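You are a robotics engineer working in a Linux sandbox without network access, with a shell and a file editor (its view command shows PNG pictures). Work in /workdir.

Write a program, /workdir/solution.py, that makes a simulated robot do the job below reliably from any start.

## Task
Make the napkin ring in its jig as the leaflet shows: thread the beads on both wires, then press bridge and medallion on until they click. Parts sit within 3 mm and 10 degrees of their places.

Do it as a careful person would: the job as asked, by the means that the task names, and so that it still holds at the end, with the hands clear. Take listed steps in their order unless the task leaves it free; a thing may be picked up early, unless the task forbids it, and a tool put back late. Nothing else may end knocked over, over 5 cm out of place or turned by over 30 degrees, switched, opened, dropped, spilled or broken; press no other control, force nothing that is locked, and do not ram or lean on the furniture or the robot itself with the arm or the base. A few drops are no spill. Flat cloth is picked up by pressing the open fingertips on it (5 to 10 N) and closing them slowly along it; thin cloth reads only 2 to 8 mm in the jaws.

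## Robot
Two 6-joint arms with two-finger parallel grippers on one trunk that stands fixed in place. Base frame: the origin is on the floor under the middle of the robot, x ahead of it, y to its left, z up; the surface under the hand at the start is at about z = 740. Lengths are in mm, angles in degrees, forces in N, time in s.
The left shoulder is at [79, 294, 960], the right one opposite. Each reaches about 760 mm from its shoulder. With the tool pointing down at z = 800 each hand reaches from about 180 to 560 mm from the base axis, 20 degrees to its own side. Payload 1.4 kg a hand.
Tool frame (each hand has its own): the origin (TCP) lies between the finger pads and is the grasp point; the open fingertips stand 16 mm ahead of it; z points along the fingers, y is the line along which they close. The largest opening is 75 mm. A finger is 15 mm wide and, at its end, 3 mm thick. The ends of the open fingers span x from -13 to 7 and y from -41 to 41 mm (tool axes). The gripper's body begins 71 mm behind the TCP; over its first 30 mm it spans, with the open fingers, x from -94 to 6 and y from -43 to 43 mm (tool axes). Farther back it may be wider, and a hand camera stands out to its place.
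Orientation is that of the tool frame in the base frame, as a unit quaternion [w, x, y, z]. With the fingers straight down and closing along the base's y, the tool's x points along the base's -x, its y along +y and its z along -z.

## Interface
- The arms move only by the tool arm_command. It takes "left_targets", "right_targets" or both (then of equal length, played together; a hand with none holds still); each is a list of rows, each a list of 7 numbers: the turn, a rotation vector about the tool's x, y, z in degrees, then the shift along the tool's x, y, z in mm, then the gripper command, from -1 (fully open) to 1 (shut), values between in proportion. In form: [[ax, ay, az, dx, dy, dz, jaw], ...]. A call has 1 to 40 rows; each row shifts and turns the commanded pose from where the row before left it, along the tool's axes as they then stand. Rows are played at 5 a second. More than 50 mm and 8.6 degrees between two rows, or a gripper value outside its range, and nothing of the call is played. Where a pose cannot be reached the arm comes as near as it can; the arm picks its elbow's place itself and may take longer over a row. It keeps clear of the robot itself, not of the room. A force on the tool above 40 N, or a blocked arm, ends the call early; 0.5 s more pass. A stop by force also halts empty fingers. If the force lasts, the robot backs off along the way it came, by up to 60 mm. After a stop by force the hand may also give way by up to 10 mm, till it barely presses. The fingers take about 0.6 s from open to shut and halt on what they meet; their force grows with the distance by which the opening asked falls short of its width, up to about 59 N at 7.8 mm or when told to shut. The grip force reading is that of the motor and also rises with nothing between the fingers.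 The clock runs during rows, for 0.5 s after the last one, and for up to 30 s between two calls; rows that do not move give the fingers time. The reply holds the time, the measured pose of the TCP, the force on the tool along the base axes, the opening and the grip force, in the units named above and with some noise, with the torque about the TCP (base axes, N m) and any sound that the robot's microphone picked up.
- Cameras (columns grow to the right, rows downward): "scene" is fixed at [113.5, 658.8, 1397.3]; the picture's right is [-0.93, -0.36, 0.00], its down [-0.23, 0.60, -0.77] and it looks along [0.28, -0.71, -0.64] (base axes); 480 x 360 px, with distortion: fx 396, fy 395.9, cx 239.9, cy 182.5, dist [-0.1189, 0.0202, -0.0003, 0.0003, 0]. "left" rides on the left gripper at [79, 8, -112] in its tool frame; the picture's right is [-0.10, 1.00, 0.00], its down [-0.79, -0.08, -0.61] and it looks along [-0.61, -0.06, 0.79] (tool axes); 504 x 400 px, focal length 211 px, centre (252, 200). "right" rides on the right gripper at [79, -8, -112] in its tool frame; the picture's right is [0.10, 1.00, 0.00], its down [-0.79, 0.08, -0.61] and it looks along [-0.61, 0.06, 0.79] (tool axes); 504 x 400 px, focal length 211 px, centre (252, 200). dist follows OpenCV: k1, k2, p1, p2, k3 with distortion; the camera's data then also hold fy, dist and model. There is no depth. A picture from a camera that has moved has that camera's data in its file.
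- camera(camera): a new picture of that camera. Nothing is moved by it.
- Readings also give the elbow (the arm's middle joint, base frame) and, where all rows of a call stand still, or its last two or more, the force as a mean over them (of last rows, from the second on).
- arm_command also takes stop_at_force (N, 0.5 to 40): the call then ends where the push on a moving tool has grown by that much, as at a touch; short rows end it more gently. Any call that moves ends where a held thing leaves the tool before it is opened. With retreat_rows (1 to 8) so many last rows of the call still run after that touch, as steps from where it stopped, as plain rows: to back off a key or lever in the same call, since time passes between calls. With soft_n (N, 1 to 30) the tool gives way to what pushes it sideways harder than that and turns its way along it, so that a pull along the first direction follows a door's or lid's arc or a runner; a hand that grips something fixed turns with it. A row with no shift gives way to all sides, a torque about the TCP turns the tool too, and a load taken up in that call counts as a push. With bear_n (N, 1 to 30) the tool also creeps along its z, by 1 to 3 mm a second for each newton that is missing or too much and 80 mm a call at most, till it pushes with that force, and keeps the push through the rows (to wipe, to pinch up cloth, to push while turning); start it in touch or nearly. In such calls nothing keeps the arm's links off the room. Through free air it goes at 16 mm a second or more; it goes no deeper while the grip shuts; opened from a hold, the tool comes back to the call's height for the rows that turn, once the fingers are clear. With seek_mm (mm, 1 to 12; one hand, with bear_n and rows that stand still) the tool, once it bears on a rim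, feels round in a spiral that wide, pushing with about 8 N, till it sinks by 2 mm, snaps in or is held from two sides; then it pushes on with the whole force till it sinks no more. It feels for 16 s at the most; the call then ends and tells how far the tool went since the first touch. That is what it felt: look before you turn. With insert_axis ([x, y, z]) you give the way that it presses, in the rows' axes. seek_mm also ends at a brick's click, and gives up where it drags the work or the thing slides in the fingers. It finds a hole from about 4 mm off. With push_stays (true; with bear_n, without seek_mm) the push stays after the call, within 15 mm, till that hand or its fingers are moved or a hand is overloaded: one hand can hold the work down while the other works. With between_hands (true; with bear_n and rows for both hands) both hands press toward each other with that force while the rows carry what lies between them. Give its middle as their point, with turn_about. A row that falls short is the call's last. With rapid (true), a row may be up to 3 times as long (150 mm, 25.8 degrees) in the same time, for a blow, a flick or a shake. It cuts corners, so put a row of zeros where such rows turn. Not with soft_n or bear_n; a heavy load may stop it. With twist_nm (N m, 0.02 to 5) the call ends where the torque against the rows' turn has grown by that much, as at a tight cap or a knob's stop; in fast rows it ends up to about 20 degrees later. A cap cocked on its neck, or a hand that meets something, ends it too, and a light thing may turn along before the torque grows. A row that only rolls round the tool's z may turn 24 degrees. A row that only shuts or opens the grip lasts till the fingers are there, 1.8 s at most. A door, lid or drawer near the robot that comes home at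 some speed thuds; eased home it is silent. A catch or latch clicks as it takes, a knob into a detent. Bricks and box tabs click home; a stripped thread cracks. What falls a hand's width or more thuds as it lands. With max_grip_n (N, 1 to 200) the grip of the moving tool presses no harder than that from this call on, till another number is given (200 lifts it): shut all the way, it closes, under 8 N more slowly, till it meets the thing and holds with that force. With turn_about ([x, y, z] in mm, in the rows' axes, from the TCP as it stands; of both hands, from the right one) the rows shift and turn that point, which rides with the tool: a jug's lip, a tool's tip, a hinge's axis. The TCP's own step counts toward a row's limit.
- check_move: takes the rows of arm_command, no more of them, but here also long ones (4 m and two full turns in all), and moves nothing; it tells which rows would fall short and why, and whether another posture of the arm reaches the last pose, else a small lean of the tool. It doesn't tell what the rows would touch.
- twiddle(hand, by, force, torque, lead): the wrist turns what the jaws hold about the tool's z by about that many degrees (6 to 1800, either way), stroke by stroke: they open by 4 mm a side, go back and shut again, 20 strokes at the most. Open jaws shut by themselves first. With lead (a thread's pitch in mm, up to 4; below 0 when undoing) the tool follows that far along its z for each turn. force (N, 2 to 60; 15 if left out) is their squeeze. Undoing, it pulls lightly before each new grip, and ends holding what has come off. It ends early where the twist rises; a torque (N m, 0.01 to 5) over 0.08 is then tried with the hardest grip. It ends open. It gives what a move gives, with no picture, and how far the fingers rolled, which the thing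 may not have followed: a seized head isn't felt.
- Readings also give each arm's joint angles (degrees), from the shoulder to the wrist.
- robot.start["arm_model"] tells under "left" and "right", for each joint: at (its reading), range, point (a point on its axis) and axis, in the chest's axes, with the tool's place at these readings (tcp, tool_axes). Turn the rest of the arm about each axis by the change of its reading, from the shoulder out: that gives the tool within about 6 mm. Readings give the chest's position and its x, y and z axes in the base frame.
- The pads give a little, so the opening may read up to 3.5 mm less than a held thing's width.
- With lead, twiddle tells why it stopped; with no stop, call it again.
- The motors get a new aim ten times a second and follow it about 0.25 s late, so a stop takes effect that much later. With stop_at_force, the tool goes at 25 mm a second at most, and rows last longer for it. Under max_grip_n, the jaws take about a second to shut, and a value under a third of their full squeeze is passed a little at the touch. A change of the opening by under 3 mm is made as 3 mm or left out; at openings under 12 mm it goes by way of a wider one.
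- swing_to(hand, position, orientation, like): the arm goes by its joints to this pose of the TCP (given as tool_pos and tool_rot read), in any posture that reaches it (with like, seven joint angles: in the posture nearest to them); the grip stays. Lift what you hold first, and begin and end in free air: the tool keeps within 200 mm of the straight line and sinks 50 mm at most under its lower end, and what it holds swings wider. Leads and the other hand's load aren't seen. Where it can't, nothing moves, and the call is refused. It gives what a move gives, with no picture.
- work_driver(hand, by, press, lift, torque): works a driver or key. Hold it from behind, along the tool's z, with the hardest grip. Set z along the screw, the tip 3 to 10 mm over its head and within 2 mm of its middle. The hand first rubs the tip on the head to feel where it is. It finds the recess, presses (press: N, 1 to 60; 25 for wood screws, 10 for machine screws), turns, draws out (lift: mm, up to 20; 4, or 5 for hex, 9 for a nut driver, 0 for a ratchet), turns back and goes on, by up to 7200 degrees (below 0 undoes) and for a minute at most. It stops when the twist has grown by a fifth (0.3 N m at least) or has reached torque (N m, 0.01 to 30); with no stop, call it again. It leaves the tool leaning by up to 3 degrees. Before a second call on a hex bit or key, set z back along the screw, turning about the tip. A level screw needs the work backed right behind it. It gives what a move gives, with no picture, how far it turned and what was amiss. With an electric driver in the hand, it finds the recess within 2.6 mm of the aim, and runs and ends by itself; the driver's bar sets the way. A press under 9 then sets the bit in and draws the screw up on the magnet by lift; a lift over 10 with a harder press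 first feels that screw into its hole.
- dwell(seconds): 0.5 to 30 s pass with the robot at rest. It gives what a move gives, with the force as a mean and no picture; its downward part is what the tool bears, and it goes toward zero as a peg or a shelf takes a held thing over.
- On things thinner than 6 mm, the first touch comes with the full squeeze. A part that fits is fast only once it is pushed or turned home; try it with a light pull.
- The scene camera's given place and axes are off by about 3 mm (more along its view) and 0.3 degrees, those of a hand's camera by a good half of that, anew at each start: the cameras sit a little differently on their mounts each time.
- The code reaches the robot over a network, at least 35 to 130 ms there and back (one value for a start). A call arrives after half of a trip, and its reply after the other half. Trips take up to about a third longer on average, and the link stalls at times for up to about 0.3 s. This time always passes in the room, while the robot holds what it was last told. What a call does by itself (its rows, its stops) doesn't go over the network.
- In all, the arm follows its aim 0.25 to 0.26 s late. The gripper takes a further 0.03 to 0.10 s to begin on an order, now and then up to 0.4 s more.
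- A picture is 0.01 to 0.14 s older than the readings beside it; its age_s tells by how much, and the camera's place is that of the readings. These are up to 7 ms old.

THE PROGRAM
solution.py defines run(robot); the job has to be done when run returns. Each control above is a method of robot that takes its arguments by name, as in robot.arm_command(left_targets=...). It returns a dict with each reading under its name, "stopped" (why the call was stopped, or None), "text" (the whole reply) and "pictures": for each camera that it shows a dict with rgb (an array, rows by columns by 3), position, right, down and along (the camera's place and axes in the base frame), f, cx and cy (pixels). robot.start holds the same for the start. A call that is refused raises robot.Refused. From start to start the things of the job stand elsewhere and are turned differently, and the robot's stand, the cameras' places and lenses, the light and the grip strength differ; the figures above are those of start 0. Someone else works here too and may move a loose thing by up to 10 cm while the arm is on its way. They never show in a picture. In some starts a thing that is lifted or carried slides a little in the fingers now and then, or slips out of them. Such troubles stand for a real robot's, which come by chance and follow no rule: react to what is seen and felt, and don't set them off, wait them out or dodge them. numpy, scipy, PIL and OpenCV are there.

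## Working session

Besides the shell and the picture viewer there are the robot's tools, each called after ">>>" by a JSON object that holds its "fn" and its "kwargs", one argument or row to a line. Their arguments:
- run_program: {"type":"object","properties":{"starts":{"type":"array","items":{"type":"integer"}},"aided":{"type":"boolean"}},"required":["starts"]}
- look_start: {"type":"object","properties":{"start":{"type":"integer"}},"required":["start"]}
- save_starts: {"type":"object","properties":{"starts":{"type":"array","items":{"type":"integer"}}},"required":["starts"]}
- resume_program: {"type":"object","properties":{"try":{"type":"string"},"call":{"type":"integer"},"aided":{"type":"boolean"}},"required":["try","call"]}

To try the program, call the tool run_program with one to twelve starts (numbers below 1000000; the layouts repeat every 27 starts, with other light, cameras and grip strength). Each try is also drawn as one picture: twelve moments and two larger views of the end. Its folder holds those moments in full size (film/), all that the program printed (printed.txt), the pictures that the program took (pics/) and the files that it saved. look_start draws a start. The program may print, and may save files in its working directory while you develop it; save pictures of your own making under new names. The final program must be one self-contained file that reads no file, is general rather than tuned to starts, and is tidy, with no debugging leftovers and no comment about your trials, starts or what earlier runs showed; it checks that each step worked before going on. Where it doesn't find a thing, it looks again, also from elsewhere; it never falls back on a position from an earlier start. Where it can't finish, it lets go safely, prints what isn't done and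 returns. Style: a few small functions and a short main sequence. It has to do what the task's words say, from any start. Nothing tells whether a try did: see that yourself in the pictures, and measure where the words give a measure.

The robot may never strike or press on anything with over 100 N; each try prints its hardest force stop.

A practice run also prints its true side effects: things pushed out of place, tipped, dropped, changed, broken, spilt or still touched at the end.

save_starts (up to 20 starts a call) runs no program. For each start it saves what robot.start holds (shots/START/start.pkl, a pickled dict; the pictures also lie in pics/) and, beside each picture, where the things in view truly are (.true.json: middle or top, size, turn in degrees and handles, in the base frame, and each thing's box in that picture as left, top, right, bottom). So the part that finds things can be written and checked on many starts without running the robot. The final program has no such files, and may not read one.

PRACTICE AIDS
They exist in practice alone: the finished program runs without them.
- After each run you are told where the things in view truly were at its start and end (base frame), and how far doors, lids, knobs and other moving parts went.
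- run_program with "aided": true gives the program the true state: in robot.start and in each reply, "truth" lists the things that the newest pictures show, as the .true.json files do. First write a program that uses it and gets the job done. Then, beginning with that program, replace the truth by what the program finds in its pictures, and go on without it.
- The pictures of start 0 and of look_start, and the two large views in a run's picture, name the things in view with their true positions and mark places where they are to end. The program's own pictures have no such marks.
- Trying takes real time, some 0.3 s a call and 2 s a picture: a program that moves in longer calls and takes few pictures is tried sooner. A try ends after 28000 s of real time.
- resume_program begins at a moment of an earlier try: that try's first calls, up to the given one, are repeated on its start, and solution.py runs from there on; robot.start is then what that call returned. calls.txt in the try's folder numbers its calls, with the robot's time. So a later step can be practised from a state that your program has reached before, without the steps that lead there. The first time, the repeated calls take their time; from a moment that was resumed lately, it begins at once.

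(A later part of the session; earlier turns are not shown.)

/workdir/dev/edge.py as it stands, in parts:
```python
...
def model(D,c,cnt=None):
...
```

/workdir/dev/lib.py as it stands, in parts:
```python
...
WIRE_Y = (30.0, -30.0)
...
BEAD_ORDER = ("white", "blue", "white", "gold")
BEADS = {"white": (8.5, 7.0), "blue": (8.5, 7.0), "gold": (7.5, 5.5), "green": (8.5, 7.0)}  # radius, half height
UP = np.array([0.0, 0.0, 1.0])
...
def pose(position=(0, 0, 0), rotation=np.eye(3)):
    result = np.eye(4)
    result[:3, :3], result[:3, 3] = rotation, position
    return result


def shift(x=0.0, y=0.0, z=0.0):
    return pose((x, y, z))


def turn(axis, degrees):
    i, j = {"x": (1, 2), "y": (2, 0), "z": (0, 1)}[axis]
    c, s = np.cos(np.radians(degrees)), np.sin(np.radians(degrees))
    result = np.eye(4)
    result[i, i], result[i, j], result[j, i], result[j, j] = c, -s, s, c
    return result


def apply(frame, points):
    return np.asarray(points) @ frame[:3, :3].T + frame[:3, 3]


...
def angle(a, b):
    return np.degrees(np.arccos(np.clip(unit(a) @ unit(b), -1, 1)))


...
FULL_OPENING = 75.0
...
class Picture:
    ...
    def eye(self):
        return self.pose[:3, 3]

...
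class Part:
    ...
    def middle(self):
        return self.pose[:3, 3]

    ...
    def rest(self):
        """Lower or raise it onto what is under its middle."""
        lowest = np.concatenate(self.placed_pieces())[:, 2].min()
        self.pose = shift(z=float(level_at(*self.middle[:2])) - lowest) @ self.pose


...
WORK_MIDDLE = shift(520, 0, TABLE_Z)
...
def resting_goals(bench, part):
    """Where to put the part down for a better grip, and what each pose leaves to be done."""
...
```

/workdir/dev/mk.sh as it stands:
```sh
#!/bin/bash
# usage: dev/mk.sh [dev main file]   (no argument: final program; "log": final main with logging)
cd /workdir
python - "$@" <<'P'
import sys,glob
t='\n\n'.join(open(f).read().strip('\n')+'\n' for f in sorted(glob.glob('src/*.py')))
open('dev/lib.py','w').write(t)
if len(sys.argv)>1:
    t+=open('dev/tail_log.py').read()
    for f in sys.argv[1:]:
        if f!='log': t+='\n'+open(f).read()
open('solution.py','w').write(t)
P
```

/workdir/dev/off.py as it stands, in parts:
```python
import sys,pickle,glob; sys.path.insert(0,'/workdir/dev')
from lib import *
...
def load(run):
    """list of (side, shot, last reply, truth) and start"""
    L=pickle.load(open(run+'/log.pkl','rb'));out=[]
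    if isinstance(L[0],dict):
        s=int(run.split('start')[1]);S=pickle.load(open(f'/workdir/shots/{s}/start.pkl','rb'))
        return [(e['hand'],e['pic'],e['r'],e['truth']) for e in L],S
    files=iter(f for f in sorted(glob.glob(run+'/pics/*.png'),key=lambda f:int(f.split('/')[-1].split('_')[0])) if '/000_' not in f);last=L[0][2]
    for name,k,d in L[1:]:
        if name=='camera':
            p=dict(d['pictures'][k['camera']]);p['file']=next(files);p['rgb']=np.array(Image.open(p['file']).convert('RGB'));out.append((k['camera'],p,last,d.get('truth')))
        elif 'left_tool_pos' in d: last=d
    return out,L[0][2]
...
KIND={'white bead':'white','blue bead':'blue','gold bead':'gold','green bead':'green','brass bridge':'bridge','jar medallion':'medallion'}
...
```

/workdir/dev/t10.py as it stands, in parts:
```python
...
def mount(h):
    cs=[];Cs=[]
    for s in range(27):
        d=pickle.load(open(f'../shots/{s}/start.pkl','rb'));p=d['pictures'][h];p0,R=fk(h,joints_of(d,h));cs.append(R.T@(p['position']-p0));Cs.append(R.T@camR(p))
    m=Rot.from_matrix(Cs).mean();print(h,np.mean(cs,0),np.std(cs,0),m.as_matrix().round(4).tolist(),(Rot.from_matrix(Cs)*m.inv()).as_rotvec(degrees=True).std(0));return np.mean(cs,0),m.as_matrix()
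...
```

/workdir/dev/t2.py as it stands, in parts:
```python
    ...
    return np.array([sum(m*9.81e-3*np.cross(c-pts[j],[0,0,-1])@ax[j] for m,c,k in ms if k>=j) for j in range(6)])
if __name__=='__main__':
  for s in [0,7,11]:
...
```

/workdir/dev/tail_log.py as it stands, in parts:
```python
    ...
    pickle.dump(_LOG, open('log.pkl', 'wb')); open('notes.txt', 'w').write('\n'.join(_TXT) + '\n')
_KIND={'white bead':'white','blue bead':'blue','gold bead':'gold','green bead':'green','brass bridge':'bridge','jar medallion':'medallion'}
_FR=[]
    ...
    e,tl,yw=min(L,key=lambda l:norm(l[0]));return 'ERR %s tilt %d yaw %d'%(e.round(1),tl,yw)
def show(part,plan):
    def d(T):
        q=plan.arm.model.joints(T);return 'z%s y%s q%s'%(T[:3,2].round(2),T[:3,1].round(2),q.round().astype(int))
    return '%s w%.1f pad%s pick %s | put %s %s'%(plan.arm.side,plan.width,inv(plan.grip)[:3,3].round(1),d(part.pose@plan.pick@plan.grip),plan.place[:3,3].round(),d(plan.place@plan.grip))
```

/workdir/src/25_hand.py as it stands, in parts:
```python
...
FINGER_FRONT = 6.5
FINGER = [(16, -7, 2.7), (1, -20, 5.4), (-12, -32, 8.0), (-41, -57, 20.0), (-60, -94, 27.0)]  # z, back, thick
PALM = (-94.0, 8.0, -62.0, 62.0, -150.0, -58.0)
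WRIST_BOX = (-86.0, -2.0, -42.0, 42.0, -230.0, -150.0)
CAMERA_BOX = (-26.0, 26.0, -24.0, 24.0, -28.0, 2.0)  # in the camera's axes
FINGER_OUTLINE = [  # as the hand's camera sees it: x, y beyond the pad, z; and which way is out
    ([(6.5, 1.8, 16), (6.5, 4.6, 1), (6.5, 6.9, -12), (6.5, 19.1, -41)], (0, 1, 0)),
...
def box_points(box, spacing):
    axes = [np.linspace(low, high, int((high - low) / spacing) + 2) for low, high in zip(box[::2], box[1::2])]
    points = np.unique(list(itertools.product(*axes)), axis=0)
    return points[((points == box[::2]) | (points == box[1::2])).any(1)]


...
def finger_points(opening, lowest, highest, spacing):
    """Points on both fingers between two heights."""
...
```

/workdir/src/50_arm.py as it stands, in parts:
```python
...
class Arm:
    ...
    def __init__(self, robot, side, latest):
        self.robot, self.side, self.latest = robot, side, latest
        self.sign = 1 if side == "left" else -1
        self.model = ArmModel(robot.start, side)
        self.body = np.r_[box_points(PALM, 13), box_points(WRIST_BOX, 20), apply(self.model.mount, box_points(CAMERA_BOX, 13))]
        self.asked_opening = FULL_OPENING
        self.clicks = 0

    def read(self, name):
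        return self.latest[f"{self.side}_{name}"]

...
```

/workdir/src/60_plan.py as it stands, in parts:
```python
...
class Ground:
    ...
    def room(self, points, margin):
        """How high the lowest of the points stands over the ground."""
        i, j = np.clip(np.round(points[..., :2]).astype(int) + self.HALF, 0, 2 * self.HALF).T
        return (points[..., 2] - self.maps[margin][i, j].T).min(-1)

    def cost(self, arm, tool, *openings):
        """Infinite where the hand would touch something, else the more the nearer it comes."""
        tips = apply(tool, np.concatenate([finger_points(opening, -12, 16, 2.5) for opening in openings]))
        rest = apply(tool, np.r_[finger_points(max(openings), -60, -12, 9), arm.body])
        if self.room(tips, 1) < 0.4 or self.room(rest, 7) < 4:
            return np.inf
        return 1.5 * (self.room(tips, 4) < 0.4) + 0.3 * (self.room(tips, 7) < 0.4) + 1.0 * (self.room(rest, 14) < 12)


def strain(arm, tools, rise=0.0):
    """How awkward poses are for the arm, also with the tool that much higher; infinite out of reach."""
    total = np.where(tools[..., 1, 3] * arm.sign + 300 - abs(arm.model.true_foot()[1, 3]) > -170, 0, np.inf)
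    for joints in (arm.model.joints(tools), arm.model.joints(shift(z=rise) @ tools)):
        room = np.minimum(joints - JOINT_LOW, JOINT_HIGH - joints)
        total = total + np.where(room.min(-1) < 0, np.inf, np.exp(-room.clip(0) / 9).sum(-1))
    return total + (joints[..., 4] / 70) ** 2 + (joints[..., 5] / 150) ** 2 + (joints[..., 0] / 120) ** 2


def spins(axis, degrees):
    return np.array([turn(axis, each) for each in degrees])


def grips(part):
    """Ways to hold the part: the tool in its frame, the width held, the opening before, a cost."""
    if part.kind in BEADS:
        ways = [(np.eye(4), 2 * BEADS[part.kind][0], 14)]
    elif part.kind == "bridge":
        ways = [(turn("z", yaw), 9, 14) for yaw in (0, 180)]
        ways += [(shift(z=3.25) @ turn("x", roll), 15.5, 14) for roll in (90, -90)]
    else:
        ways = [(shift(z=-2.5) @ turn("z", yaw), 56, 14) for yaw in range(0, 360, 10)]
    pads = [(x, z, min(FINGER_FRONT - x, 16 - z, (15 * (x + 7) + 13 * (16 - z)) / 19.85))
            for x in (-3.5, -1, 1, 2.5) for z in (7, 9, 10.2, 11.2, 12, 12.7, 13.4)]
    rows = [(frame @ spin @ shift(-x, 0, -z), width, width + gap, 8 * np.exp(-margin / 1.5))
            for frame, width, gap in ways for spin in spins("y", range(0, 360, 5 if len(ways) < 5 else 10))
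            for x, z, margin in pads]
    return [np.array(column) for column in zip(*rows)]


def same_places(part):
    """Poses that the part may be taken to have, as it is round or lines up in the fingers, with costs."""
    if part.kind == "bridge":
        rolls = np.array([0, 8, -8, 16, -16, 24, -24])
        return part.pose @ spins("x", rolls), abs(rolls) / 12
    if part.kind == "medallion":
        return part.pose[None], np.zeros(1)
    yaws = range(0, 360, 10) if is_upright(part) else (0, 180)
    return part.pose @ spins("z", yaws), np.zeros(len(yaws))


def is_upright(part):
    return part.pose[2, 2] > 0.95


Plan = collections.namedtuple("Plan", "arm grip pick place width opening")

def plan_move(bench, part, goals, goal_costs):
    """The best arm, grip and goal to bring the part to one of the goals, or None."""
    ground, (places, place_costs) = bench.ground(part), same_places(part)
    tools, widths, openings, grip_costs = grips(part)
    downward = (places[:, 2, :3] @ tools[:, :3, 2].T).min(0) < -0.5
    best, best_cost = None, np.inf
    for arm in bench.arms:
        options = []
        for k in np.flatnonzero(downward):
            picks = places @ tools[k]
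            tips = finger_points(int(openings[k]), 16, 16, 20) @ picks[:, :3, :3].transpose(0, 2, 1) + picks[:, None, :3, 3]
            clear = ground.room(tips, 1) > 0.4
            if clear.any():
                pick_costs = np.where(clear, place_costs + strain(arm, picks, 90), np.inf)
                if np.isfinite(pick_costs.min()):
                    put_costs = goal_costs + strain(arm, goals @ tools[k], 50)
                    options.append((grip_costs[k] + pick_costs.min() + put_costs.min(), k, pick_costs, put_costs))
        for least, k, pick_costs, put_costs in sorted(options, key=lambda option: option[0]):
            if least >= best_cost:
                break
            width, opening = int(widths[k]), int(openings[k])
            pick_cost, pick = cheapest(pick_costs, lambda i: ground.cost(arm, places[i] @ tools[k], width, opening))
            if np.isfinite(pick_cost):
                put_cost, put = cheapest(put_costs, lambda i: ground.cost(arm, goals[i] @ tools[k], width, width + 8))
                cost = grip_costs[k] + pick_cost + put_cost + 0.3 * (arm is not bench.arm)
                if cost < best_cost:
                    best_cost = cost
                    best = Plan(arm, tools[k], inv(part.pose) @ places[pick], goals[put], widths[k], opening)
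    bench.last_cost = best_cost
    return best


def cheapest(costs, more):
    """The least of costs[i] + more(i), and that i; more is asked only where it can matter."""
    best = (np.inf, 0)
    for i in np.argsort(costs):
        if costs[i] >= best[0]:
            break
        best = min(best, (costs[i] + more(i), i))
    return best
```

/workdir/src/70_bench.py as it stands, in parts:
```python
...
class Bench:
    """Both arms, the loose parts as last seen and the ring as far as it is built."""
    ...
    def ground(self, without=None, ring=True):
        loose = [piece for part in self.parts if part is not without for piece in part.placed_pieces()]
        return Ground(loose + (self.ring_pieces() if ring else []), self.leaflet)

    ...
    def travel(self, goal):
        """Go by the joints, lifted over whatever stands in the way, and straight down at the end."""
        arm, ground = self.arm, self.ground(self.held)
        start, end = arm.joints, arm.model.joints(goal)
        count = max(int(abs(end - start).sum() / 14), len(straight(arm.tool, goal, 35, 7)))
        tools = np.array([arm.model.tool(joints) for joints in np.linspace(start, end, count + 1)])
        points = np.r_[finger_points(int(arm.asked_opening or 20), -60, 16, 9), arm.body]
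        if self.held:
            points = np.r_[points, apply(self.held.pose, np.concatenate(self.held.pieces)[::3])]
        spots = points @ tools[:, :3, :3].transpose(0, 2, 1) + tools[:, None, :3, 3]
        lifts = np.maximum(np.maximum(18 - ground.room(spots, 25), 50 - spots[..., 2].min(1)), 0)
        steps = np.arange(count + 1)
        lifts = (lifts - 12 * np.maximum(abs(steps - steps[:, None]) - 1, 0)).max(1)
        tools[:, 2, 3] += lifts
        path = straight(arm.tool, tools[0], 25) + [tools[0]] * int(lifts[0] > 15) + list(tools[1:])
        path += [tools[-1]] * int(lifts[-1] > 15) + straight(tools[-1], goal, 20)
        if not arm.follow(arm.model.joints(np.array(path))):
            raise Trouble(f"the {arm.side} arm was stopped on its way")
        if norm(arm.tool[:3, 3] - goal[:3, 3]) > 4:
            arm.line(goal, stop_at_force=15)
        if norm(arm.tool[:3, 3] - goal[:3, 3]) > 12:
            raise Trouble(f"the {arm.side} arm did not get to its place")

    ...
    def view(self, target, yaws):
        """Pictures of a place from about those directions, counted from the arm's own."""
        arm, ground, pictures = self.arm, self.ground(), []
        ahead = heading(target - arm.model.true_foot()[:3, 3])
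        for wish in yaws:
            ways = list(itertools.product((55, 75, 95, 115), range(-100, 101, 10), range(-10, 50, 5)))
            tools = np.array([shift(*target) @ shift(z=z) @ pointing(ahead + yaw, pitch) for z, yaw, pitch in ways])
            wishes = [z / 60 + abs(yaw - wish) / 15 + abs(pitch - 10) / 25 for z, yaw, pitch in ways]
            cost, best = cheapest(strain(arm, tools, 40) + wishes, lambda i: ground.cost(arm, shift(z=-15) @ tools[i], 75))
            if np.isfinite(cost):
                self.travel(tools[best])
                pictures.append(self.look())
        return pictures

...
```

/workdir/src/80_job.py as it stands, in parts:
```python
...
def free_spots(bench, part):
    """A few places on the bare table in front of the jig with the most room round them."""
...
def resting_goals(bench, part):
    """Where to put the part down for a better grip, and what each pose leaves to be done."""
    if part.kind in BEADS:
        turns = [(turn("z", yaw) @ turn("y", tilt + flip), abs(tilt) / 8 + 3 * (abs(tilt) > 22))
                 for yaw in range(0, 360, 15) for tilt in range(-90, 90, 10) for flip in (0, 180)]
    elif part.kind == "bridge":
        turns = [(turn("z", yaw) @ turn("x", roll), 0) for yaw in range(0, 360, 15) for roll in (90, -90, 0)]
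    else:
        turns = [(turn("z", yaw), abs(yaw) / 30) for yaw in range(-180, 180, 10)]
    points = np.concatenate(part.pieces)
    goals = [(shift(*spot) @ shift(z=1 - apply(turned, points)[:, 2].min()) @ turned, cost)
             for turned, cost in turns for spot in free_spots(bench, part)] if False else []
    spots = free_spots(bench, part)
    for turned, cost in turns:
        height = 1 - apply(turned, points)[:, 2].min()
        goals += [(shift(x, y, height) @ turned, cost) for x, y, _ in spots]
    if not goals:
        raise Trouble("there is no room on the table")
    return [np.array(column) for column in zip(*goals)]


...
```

View /workdir/v/a.png

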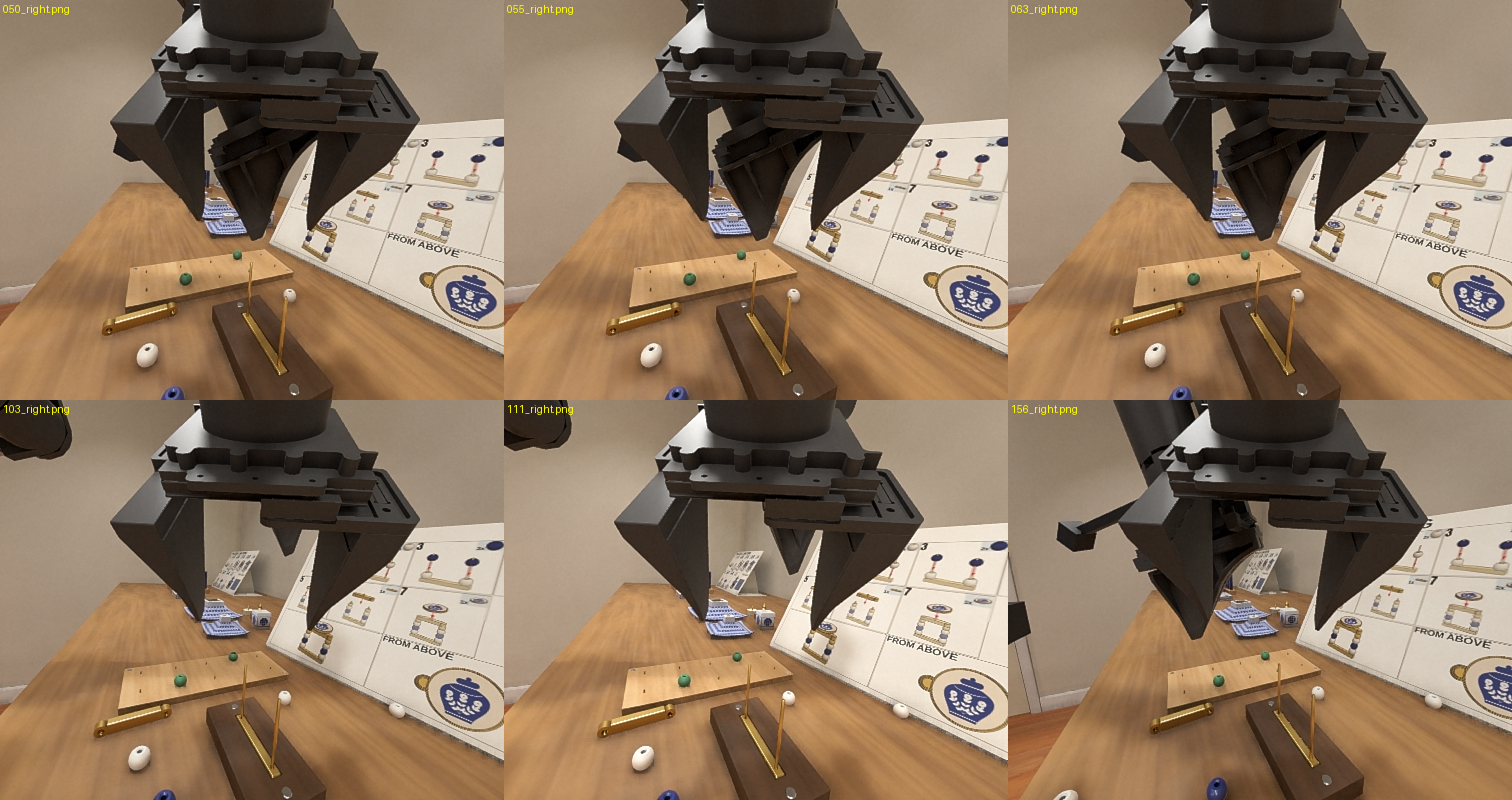

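View /workdir/v/b.png

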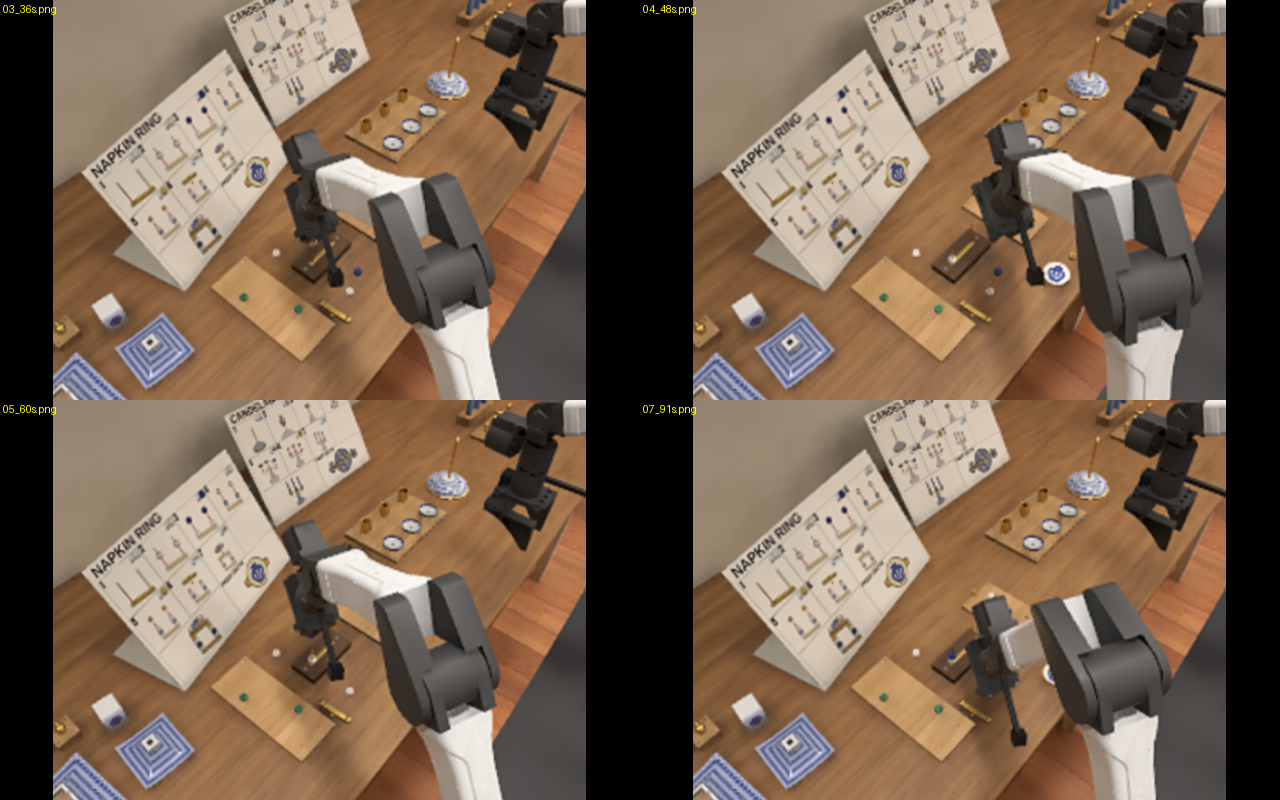

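```bash
cd /workdir && python - <<'E'
import re
s=open('src/25_hand.py').read()
s=s.replace("(-60, -94, 27.0)]","(-60, -94, 27.0),\n          (-72, -94, 27.0)]")
s=s.replace("PALM = (-94.0, 8.0, -62.0, 62.0, -150.0, -58.0)","PALM = (-94.0, 8.0, -48.0, 48.0, -150.0, -64.0)")
s=s.replace("CAMERA_BOX = (-26.0, 26.0, -24.0, 24.0, -28.0, 2.0)","CAMERA_BOX = (-16.0, 16.0, -16.0, 16.0, -28.0, 2.0)")
open('src/25_hand.py','w').write(s)
s=open('src/50_arm.py').read()
s=s.replace("""        self.body = np.r_[box_points(PALM, 13), box_points(WRIST_BOX, 20), apply(self.model.mount, box_points(CAMERA_BOX, 13))]
""","""        self.body = np.r_[box_points(PALM, 13), box_points(WRIST_BOX, 20),
                          apply(self.model.mount, box_points(CAMERA_BOX, 13)),
                          np.linspace(self.model.mount[:3, 3], STALK_FOOT, 8)]
""")
open('src/50_arm.py','w').write(s)
s=open('src/25_hand.py').read()
s=s.replace("FINGER_OUTLINE = [","STALK_FOOT = (0.0, 0.0, -140.0)\nFINGER_OUTLINE = [")
open('src/25_hand.py','w').write(s)

s=open('src/60_plan.py').read()
s=s.replace("finger_points(max(openings), -60, -12, 9)","finger_points(max(openings), -72, -12, 9)")
a=s.index("def grips(part)");b=s.index("def same_places")
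s=s[:a]+'''def grips(part):
    """Ways to hold the part: the tool in its frame, the width held, the opening before, a cost."""
    if part.kind in BEADS:
        ways = [(np.eye(4), 2 * BEADS[part.kind][0], 0)]
    elif part.kind == "bridge":
        ways = [(turn("z", yaw), 9, 0) for yaw in (0, 180)]
        ways += [(shift(z=3.25) @ turn("x", roll), 15.5, 0) for roll in (90, -90)]
        ways += [(shift(x=x) @ turn("x", roll), 9, 2.5) for roll in (90, -90) for x in (-13, 13)]
    else:
        ways = [(shift(z=-2.5) @ turn("z", yaw), 56, 0) for yaw in range(0, 360, 10)]
    pads = [(x, z, min(FINGER_FRONT - x, 16 - z, (15 * (x + 7) + 13 * (16 - z)) / 19.85))
            for x in (-3.5, -1, 1, 2.5) for z in (7, 9, 10.2, 11.2, 12, 12.7, 13.4)]
    rows = [(frame @ spin @ shift(-x, 0, -z), width, width + gap, cost + 8 * np.exp(-margin / 1.5) + (14 - gap) / 3)
            for frame, width, cost in ways for spin in spins("y", range(0, 360, 5))
            for x, z, margin in pads for gap in (14, 8)]
    return [np.array(column) for column in zip(*rows)]


'''+s[b:]
s=s.replace("strain(arm, picks, 90)","strain(arm, picks, 50)")
open('src/60_plan.py','w').write(s)
s=open('src/80_job.py').read()
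s=s.replace("""    goals = [(shift(*spot) @ shift(z=1 - apply(turned, points)[:, 2].min()) @ turned, cost)
             for turned, cost in turns for spot in free_spots(bench, part)] if False else []
    spots = free_spots(bench, part)
""","""    spots, goals = free_spots(bench, part), []
""")
open('src/80_job.py','w').write(s)
s=open('src/70_bench.py').read()
s=s.replace("finger_points(int(arm.asked_opening or 20), -60, 16, 9)","finger_points(int(arm.asked_opening or self.arm.read('opening')), -72, 16, 9)")
open('src/70_bench.py','w').write(s)
E
dev/mk.sh log
cat > /tmp/b.py <<'E'
import sys,json,glob,pickle
for s in (3,13):
  for f in glob.glob(f'/workdir/shots/{s}/pics/*left.true.json'):
    print(json.load(open(f))[:3] if isinstance(json.load(open(f)),list) else str(json.load(open(f)))[:800])
E
python /tmp/b.py
```

```text
{'time_s': 0.0, 'things': [{'name': 'white bead', 'centre': [482.0, 257.0, 757.0], 'size': [17.0, 17.0, 14.0], 'yaw': 92.0, 'tilt': 0, 'foot_top_z': [750.0, 764.0], 'box': [232, 181, 241, 190]}, {'name': 'white bead', 'centre': [608.0, 130.0, 747.0], 'size': [17.0, 17.0, 14.0], 'yaw': 32.0, 'tilt': 0, 'foot_top_z': [740.0, 754.0]}, {'name': 'blue bead', 'centre': [532.0, 189.0, 748.0], 'size': [17.0, 17.0, 14.0], 'yaw': -167.0, 'tilt': 116, 'foot_top_z': [735.0, 761.0], 'box': [203, 202, 212, 210]}, {'name': 'blue bead', 'centre': [330.0, -4.0, 747.0], 'size': [17.0, 17.0, 14.0], 'yaw': 146.0, 'tilt': 0, 'foot_top_z': [740.0, 754.0], 'box': [51, 104, 66, 116]}, {'name': 'white bead', 'centre': [324.0, 186.0, 747.0], 'size': [17.0, 17.0, 14.0], 'yaw': -37.0, 'tilt': 0, 'foot_top_z': [740.0,
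{'time_s': 0.0, 'things': [{'name': 'white bead', 'centre': [397.0, 38.0, 747.0], 'size': [17.0, 17.0, 14.0], 'yaw': -63.0, 'tilt': 0, 'foot_top_z': [740.0, 754.0], 'box': [58, 176, 70, 185]}, {'name': 'white bead', 'centre': [411.0, -32.0, 747.0], 'size': [17.0, 17.0, 14.0], 'yaw': -134.0, 'tilt': 0, 'foot_top_z': [740.0, 754.0], 'box': [28, 184, 40, 193]}, {'name': 'blue bead', 'centre': [489.0, -217.0, 757.0], 'size': [17.0, 17.0, 14.0], 'yaw': 96.0, 'tilt': 0, 'foot_top_z': [750.0, 764.0]}, {'name': 'blue bead', 'centre': [336.0, -75.0, 747.0], 'size': [17.0, 17.0, 14.0], 'yaw': -142.0, 'tilt': 0, 'foot_top_z': [740.0, 754.0]}, {'name': 'white bead', 'centre': [543.0, -85.0, 747.0], 'size': [17.0, 17.0, 14.0], 'yaw': -81.0, 'tilt': 0, 'foot_top_z': [740.0, 754.0], 'box': [49, 233, 59, 
```

```bash
cd /workdir && python - <<'E'
s=open('src/60_plan.py').read()
a=s.index("def grips(part)");b=s.index("def same_places")
s=s[:a]+'''def grips(part):
    """Ways to hold the part: the tool's axes and the pad's place in its frame, the width held, a cost."""
    if part.kind in BEADS:
        ways = [(np.eye(4), 2 * BEADS[part.kind][0], 0)]
    elif part.kind == "bridge":
        ways = [(turn("z", yaw), 9, 0) for yaw in (0, 180)]
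        ways += [(shift(z=3.25) @ turn("x", roll), 15.5, 0) for roll in (90, -90)]
        ways += [(shift(x=x) @ turn("x", roll), 9, 2.5) for roll in (90, -90) for x in (-13, 13)]
    else:
        ways = [(shift(z=-2.5) @ turn("z", yaw), 56, 0) for yaw in range(0, 360, 10)]
    rows = [(frame @ spin, width, cost) for frame, width, cost in ways for spin in spins("y", range(0, 360, 5))]
    return [np.array(column) for column in zip(*rows)]


def pads():
    """Places on the fingertips, each with a gap to leave before closing; the nearer the edge, the dearer."""
    for x, z, gap in itertools.product((-3.5, -1, 1, 2.5), (7, 9, 10.2, 11.2, 12, 12.7, 13.4), (14, 8)):
        margin = min(FINGER_FRONT - x, 16 - z, (15 * (x + 7) + 13 * (16 - z)) / 19.85)
        yield 8 * np.exp(-margin / 1.5) + (14 - gap) / 3, shift(-x, 0, -z), gap


'''+s[b:]
a=s.index("def plan_move");b=s.index("def cheapest")
s=s[:a]+'''def plan_move(bench, part, goals, goal_costs):
    """The best arm, grip and goal to bring the part to one of the goals, or None."""
    ground, (places, place_costs) = bench.ground(part), same_places(part)
    frames, widths, grip_costs = grips(part)
    downward = (places[:, 2, :3] @ frames[:, :3, 2].T).min(0) < -0.5
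    options, tools = [], frames[downward, None] @ shift(z=-11)
    for arm in bench.arms:
        for k, picks, puts in zip(np.flatnonzero(downward), place_costs + strain(arm, places @ tools, 50),
                                  goal_costs + strain(arm, goals @ tools, 50)):
            base = grip_costs[k] + 0.3 * (arm is not bench.arm)
            if np.isfinite(picks.min() + puts.min()):
                options += [(base + cost, picks, puts, arm, frames[k] @ pad, widths[k], gap) for cost, pad, gap in pads()]
    best, best_cost = None, np.inf
    for cost, picks, puts, arm, grip, width, gap in sorted(options, key=lambda o: o[0] + o[1].min() + o[2].min()):
        if cost + picks.min() + puts.min() >= best_cost:
            break
        pick_cost, pick = ground.best(arm, places @ grip, picks, best_cost - cost - puts.min(), width, width + gap)
        put_cost, put = ground.best(arm, goals @ grip, puts, best_cost - cost - pick_cost, width, width + 8)
        if cost + pick_cost + put_cost < best_cost:
            best_cost = cost + pick_cost + put_cost
            best = Plan(arm, grip, inv(part.pose) @ places[pick], goals[put], width, width + gap)
    bench.last_cost = best_cost
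    return best
'''
s=s.replace('''(self.room(rest, 14) < 12)
''','''(self.room(rest, 14) < 12)

    def best(self, arm, tools, costs, limit, *openings):
        """The least cost below the limit among the tool poses, nearness included, and its index."""
        best, chosen = (np.inf, 0), np.flatnonzero(costs < limit)
        tips = finger_points(max(openings), 16, 16, 20) @ tools[chosen, :3, :3].transpose(0, 2, 1)
        chosen = chosen[self.room(tips + tools[chosen, None, :3, 3], 1) > 0.4]
        for i in chosen[np.argsort(costs[chosen])]:
            if costs[i] >= best[0]:
                break
            best = min(best, (costs[i] + self.cost(arm, tools[i], *openings), i))
        return best
''')
s=s.replace("        put_cost, put = ground.best","        if pick_cost == np.inf:\n            continue\n        put_cost, put = ground.best")
open('src/60_plan.py','w').write(s)
s=open('src/70_bench.py').read()
s=s.replace("""cost, best = cheapest(strain(arm, tools, 40) + wishes, lambda i: ground.cost(arm, shift(z=-15) @ tools[i], 75))""","""cost, best = ground.best(arm, shift(z=-15) @ tools, strain(arm, tools, 40) + wishes, np.inf, FULL_OPENING)""")
open('src/70_bench.py','w').write(s)
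E
dev/mk.sh log
cat > dev/t_plan.py <<'E'
import sys,time,json; sys.path.insert(0,'/workdir/dev')
from off import *
exec(open('dev/tail_log.py').read().split('def show')[1].join(['def show','']))
class R: pass
def synth(s):
    T={}
    for f in glob.glob(f'/workdir/shots/{s}/pics/*.true.json'):
        for t in json.load(open(f))['things']: T[(t['name'],tuple(t['centre']))]=t
    c=np.array([t for t in T.values() if 'frame' in t['name']][0]['centre']);c[2]=740
    r=R();r.start=pickle.load(open(f'/workdir/shots/{s}/start.pkl','rb'));b=Bench(r);b.leaflet=np.array([0,178. if s not in(25,19,7) else 195])
    for a in b.arms: a.model.errors[6:9]=WORK_MIDDLE[:3,3]-c
    for t in T.values():
        if t['name'] not in KIND: continue
        k=KIND[t['name']];P=pose(np.array(t['centre'])-c)
        if k=='medallion': P=P@turn('z',t['yaw'])@turn('x',t['tilt'])@turn('z',90)@shift(z=6)
        else: P=P@turn('z',t['yaw'])@turn('x',t['tilt'])@shift(z=-3*(k=='bridge'))
        p=Part(k,P)
        if k!='medallion': p.rest()
        b.parts.append(p)
    return b,c
if __name__=='__main__':
  kinds=sys.argv[1].split(',')
  for s in map(int,sys.argv[2:] or range(27)):
    b,c=synth(s)
    for kind in('bead','bridge','medallion'):
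      for f in [p for p in b.parts if p.kind==kind or kind=='bead' and p.kind in BEAD_ORDER]:
        for rep in range(4):
          if kind not in kinds: break
          t0=time.time()
          if f.kind in BEADS: G=shift(0,30,89)@spins('z',range(0,360,10));C=np.zeros(36)
          elif f.kind=='bridge': G=np.array([shift(0,0,84)@turn('z',y)@turn('x',r) for y in(90,-90) for r in(0,6,-6,12,-12)]);C=np.array([0,.5,.5,1.5,1.5]*2)
          else: G=shift(0,0,96)[None];C=np.zeros(1)
          pl=plan_move(b,f,G,C) if f.kind not in BEADS or is_upright(f) else None;tag=''
          if not pl: pl=plan_move(b,f,*resting_goals(b,f));tag='REGRIP'
          if f.kind not in BEADS or tag or b.last_cost>3.5: print(s,f.kind,f.middle.round().astype(int),'%.0fs c%.1f'%(time.time()-t0,b.last_cost),tag,pl and ('g%d '%(pl.opening-pl.width)+show(f,pl)).replace('  ',' ').replace('  ',' ').replace('[ ','['))
          if not tag or not pl: break
          f.pose=pl.place.copy()
          if f.kind in BEADS and angle(f.pose[:3,2]*np.sign(f.pose[2,2]),UP)<25: f.pose=pose(f.middle)
          f.rest()
        b.parts.remove(f)
      if kind=='bead': b.built=[Part('white',shift(0,y,z)) for y in WIRE_Y for z in(25,39,53,64)]
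      if kind=='bridge': b.built.append(Part('bridge',shift(0,0,76)@turn('z',90)))
E
time python dev/t_plan.py bridge 2>&1 | cut -c1-230
```

```text
0 bridge [-66 -65   6] 0s c3.2  g14 right w15.5 pad[-3.5 3.2 11.2] pick z[-0. 0. -1.] y[-0.77 -0.64 0. ] q[44 54 78 48 0 -86] | put [0. 0. 84.] z[0.99 0. -0.1 ] y[-0.1 0. -0.99] q[59 64 99 -62 58 -80]
1 bridge [-100   83    6] 0s c6.7  g14 left w9.0 pad[-10.5 -0. 13.8] pick z[0.08 0.14 -0.99] y[-0.07 0.99 0.14] q[-26 48 88 43 -9 -30] | put [0. 0. 84.] z[0.99 -0.09 -0.1 ] y[0.1 -0. 0.99] q[-43 59 118 -80 -38 85]
2 bridge [97 -9  6] 0s c4.6  g14 right w15.5 pad[2.5 3.2 12. ] pick z[0.45 0.23 -0.87] y[-0.45 0.89 0. ] q[23 76 36 38 -2 -4] | put [0. 0. 84.] z[0.85 0.5 -0.18] y[-0.21 0. -0.98] q[35 52 130 -81 4 -83]
3 bridge [-153  -29    6] 0s c2.7  g14 right w15.5 pad[-1. 3.2 11.2] pick z[0.06 0.06 -1. ] y[-0.74 0.67 0. ] q[54 58 70 48 1 6] | put [0. 0. 84.] z[1. 0.09 -0. ] y[-0. 0. -1.] q[61 73 87 -70 56 -90]
4 bridge [-130   86    6] 0s c3.7  g14 left w15.5 pad[1. -3.2 11.2] pick z[0. 0. -1.] y[0.98 0.19 0. ] q[-28 33 118 29 0 51] | put [0. 0. 84.] z[0.98 -0. -0.21] y[0.21 -0. 0.98] q[-45 49 132 -75 -44 78]
5 bridge [-186  130    6] 0s c3.3  g14 left w15.5 pad[-3.5 3.2 11.2] pick z[-0. -0. -1.] y[0.95 -0.33 0. ] q[-50 33 118 29 0 59] | put [0. 0. 84.] z[0.99 0. -0.1 ] y[-0.1 0. -0.99] q[-52 58 119 -77 -52 -98]
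6 bridge [101  64   6] 0s c11.7  g8 left w9.0 pad[-9.7 0. 17.8] pick z[0.35 0.12 -0.93] y[-0.64 0.76 -0.14] q[-15 72 41 49 -12 -54] | put [0. 0. 84.] z[0.92 -0.34 -0.2 ] y[0.21 -0. 0.98] q[-31 51 135 -85 -10 84]
7 bridge [ 140 -149    6] 0s c13.4  g14 right w9.0 pad[9.1 0. 16.8] pick z[0.17 0.24 -0.96] y[0.98 -0.14 0.14] q[17 76 38 53 -10 115] | put [0. 0. 84.] z[0.94 -0.26 -0.2 ] y[-0.21 0. -0.98] q[63 78 50 7 74 -49]
8 bridge [ 111 -202    6] 0s c3.3  g14 right w15.5 pad[2.5 3.2 12. ] pick z[0.22 0.36 -0.91] y[-0.85 0.53 0. ] q[13 65 55 41 -17 -42] | put [0. 0. 84.] z[0.9 0.42 -0.09] y[-0.1 0. -0.99] q[53 59 117 -80 28 -85]
9 bridge [88 54  6] 0s c10.2  g8 left w9.0 pad[-14. -0. 13.4] pick z[0.23 -0.16 -0.96] y[-0.79 0.55 -0.28] q[-27 72 44 48 2 -82] | put [0. 0. 84.] z[0.99 -0. -0.1 ] y[0.1 -0. 0.99] q[-58 63 102 -64 -58 80]
10 bridge [71 18  6] 0s c5.0  g14 left w15.5 pad[2.5 3.2 12. ] pick z[0.29 0.18 -0.94] y[-0.52 0.86 0. ] q[-27 71 42 56 -17 -57] | put [0. 0. 84.] z[0.93 0.34 -0.1 ] y[-0.1 0. -0.99] q[-49 54 128 -77 -68 -102]
11 bridge [  16 -121   16] 0s c3.0  g14 right w15.5 pad[-1. 3.2 11.2] pick z[0.04 0.08 -1. ] y[-0.9 0.44 0. ] q[24 59 64 53 -3 -39] | put [0. 0. 84.] z[0.99 0.09 -0.1 ] y[-0.1 0. -0.99] q[54 59 115 -75 49 -83]
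12 bridge [-165   79    6] 0s c2.5  g14 left w15.5 pad[-1. 3.2 11.2] pick z[0.08 -0.03 -1. ] y[0.31 0.95 0. ] q[-26 45 95 36 -1 -8] | put [0. 0. 84.] z[0.99 0.09 -0.1 ] y[-0.1 0. -0.99] q[-34 59 115 -77 -38 -94]
13 bridge [-119 -185    5] 0s c1.9  g14 right w9.0 pad[2.5 0. 12.7] pick z[0.08 0.33 -0.94] y[-0.97 0.22 0. ] q[9 24 131 17 -18 -66] | put [0. 0. 84.] z[0. 0.34 -0.94] y[-1. 0. 0.] q[29 48 68 54 -17 -59]
14 bridge [-104 -130    6] 0s c5.8  g14 right w9.0 pad[-14. -0. 12.3] pick z[0.03 0.08 -1. ] y[-0.93 0.36 0. ] q[36 41 102 33 -3 -32] | put [0. 0. 84.] z[0.99 0.09 -0.1 ] y[-0.1 0. -0.99] q[57 62 106 -69 52 -82]
15 bridge [-171  121    6] 0s c2.9  g14 left w15.5 pad[-3.5 -3.2 11.2] pick z[-0. 0. -1.] y[-0.31 0.95 0. ] q[-22 28 127 25 0 -40] | put [0. 0. 84.] z[0.99 -0. -0.1 ] y[0.1 -0. 0.99] q[-51 57 122 -80 -50 83]
16 bridge [  -3 -176   16] 0s c2.6  g14 right w15.5 pad[1. 3.2 12. ] pick z[0.23 -0.11 -0.97] y[0.42 0.91 0. ] q[21 57 68 44 11 45] | put [0. 0. 84.] z[0.96 0.26 -0.1 ] y[-0.1 0. -0.99] q[51 63 102 -69 36 -84]
17 bridge [-121 -174    6] 0s c2.7  g14 right w15.5 pad[-1. 3.2 11.2] pick z[-0.02 0.09 -1. ] y[-0.98 -0.21 0. ] q[41 40 104 34 -4 -61] | put [0. 0. 84.] z[1. 0.09 -0. ] y[-0. 0. -1.] q[61 73 87 -70 56 -90]
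18 bridge [-153  118    6] 0s c2.5  g14 left w15.5 pad[-1. -3.2 11.2] pick z[-0. -0.09 -1. ] y[1. -0.03 0. ] q[-44 37 109 31 4 47] | put [0. 0. 84.] z[0.99 -0.09 -0.1 ] y[0.1 -0. 0.99] q[-58 63 103 -66 -53 82]
19 bridge [ 116 -134    6] 0s c4.6  g14 right w15.5 pad[2.5 3.3 12.7] pick z[0.39 0.51 -0.77] y[-0.8 0.6 0. ] q[16 72 47 27 -23 -30] | put [0. 0. 84.] z[0.76 0.64 -0.08] y[-0.1 0. -0.99] q[42 61 115 -81 2 -86]
20 bridge [   4 -115   16] 0s c2.9  g14 right w15.5 pad[-1. 3.2 11.2] pick z[0.05 0.07 -1. ] y[-0.78 0.63 0. ] q[25 58 67 50 -2 -26] | put [0. 0. 84.] z[0.99 0.09 -0.1 ] y[-0.1 0. -0.99] q[54 59 115 -75 49 -83]
21 bridge [ 78 -66   6] 0s c4.2  g14 left w15.5 pad[2.5 -3.2 12. ] pick z[0.55 -0.18 -0.82] y[0.31 0.95 0. ] q[-38 70 49 27 -12 -17] | put [0. 0. 84.] z[0.8 -0.57 -0.17] y[0.21 -0. 0.98] q[-44 51 133 -84 -8 82]
22 bridge [-190   53    6] 0s c3.3  g14 left w15.5 pad[-3.5 3.2 11.2] pick z[-0. -0. -1.] y[0.79 -0.62 0. ] q[-62 48 90 43 0 66] | put [0. 0. 84.] z[0.99 0. -0.1 ] y[-0.1 0. -0.99] q[-56 61 107 -68 -56 -99]
23 bridge [-129  141    6] 1s cinf REGRIP None
24 bridge [-141 -171    6] 0s c3.6  g14 right w15.5 pad[-3.5 3.2 11.2] pick z[0. -0. -1.] y[0.8 0.6 0. ] q[-1 27 128 25 0 52] | put [0. 0. 84.] z[0.98 0. -0.21] y[-0.21 0. -0.98] q[45 49 133 -76 44 -78]
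25 bridge [-150    3    6] 0s c2.4  g14 left w15.5 pad[-3.5 -3.2 11.2] pick z[0. 0. -1.] y[0.85 0.53 0. ] q[-39 51 84 45 0 19] | put [0. 0. 84.] z[0.99 -0. -0.1 ] y[0.1 -0. 0.99] q[-45 60 113 -75 -45 84]
26 bridge [ -72 -175   16] 0s c6.8  g14 right w9.0 pad[13.6 0. 8.6] pick z[0.09 -0.24 -0.97] y[0.94 0.34 0. ] q[18 35 109 36 15 88] | put [0. 0. 84.] z[0.96 0.26 -0.1 ] y[-0.1 0. -0.99] q[53 59 119 -81 38 -84]
real	0m6.072s
user	0m6.056s
sys	0m0.178s
```

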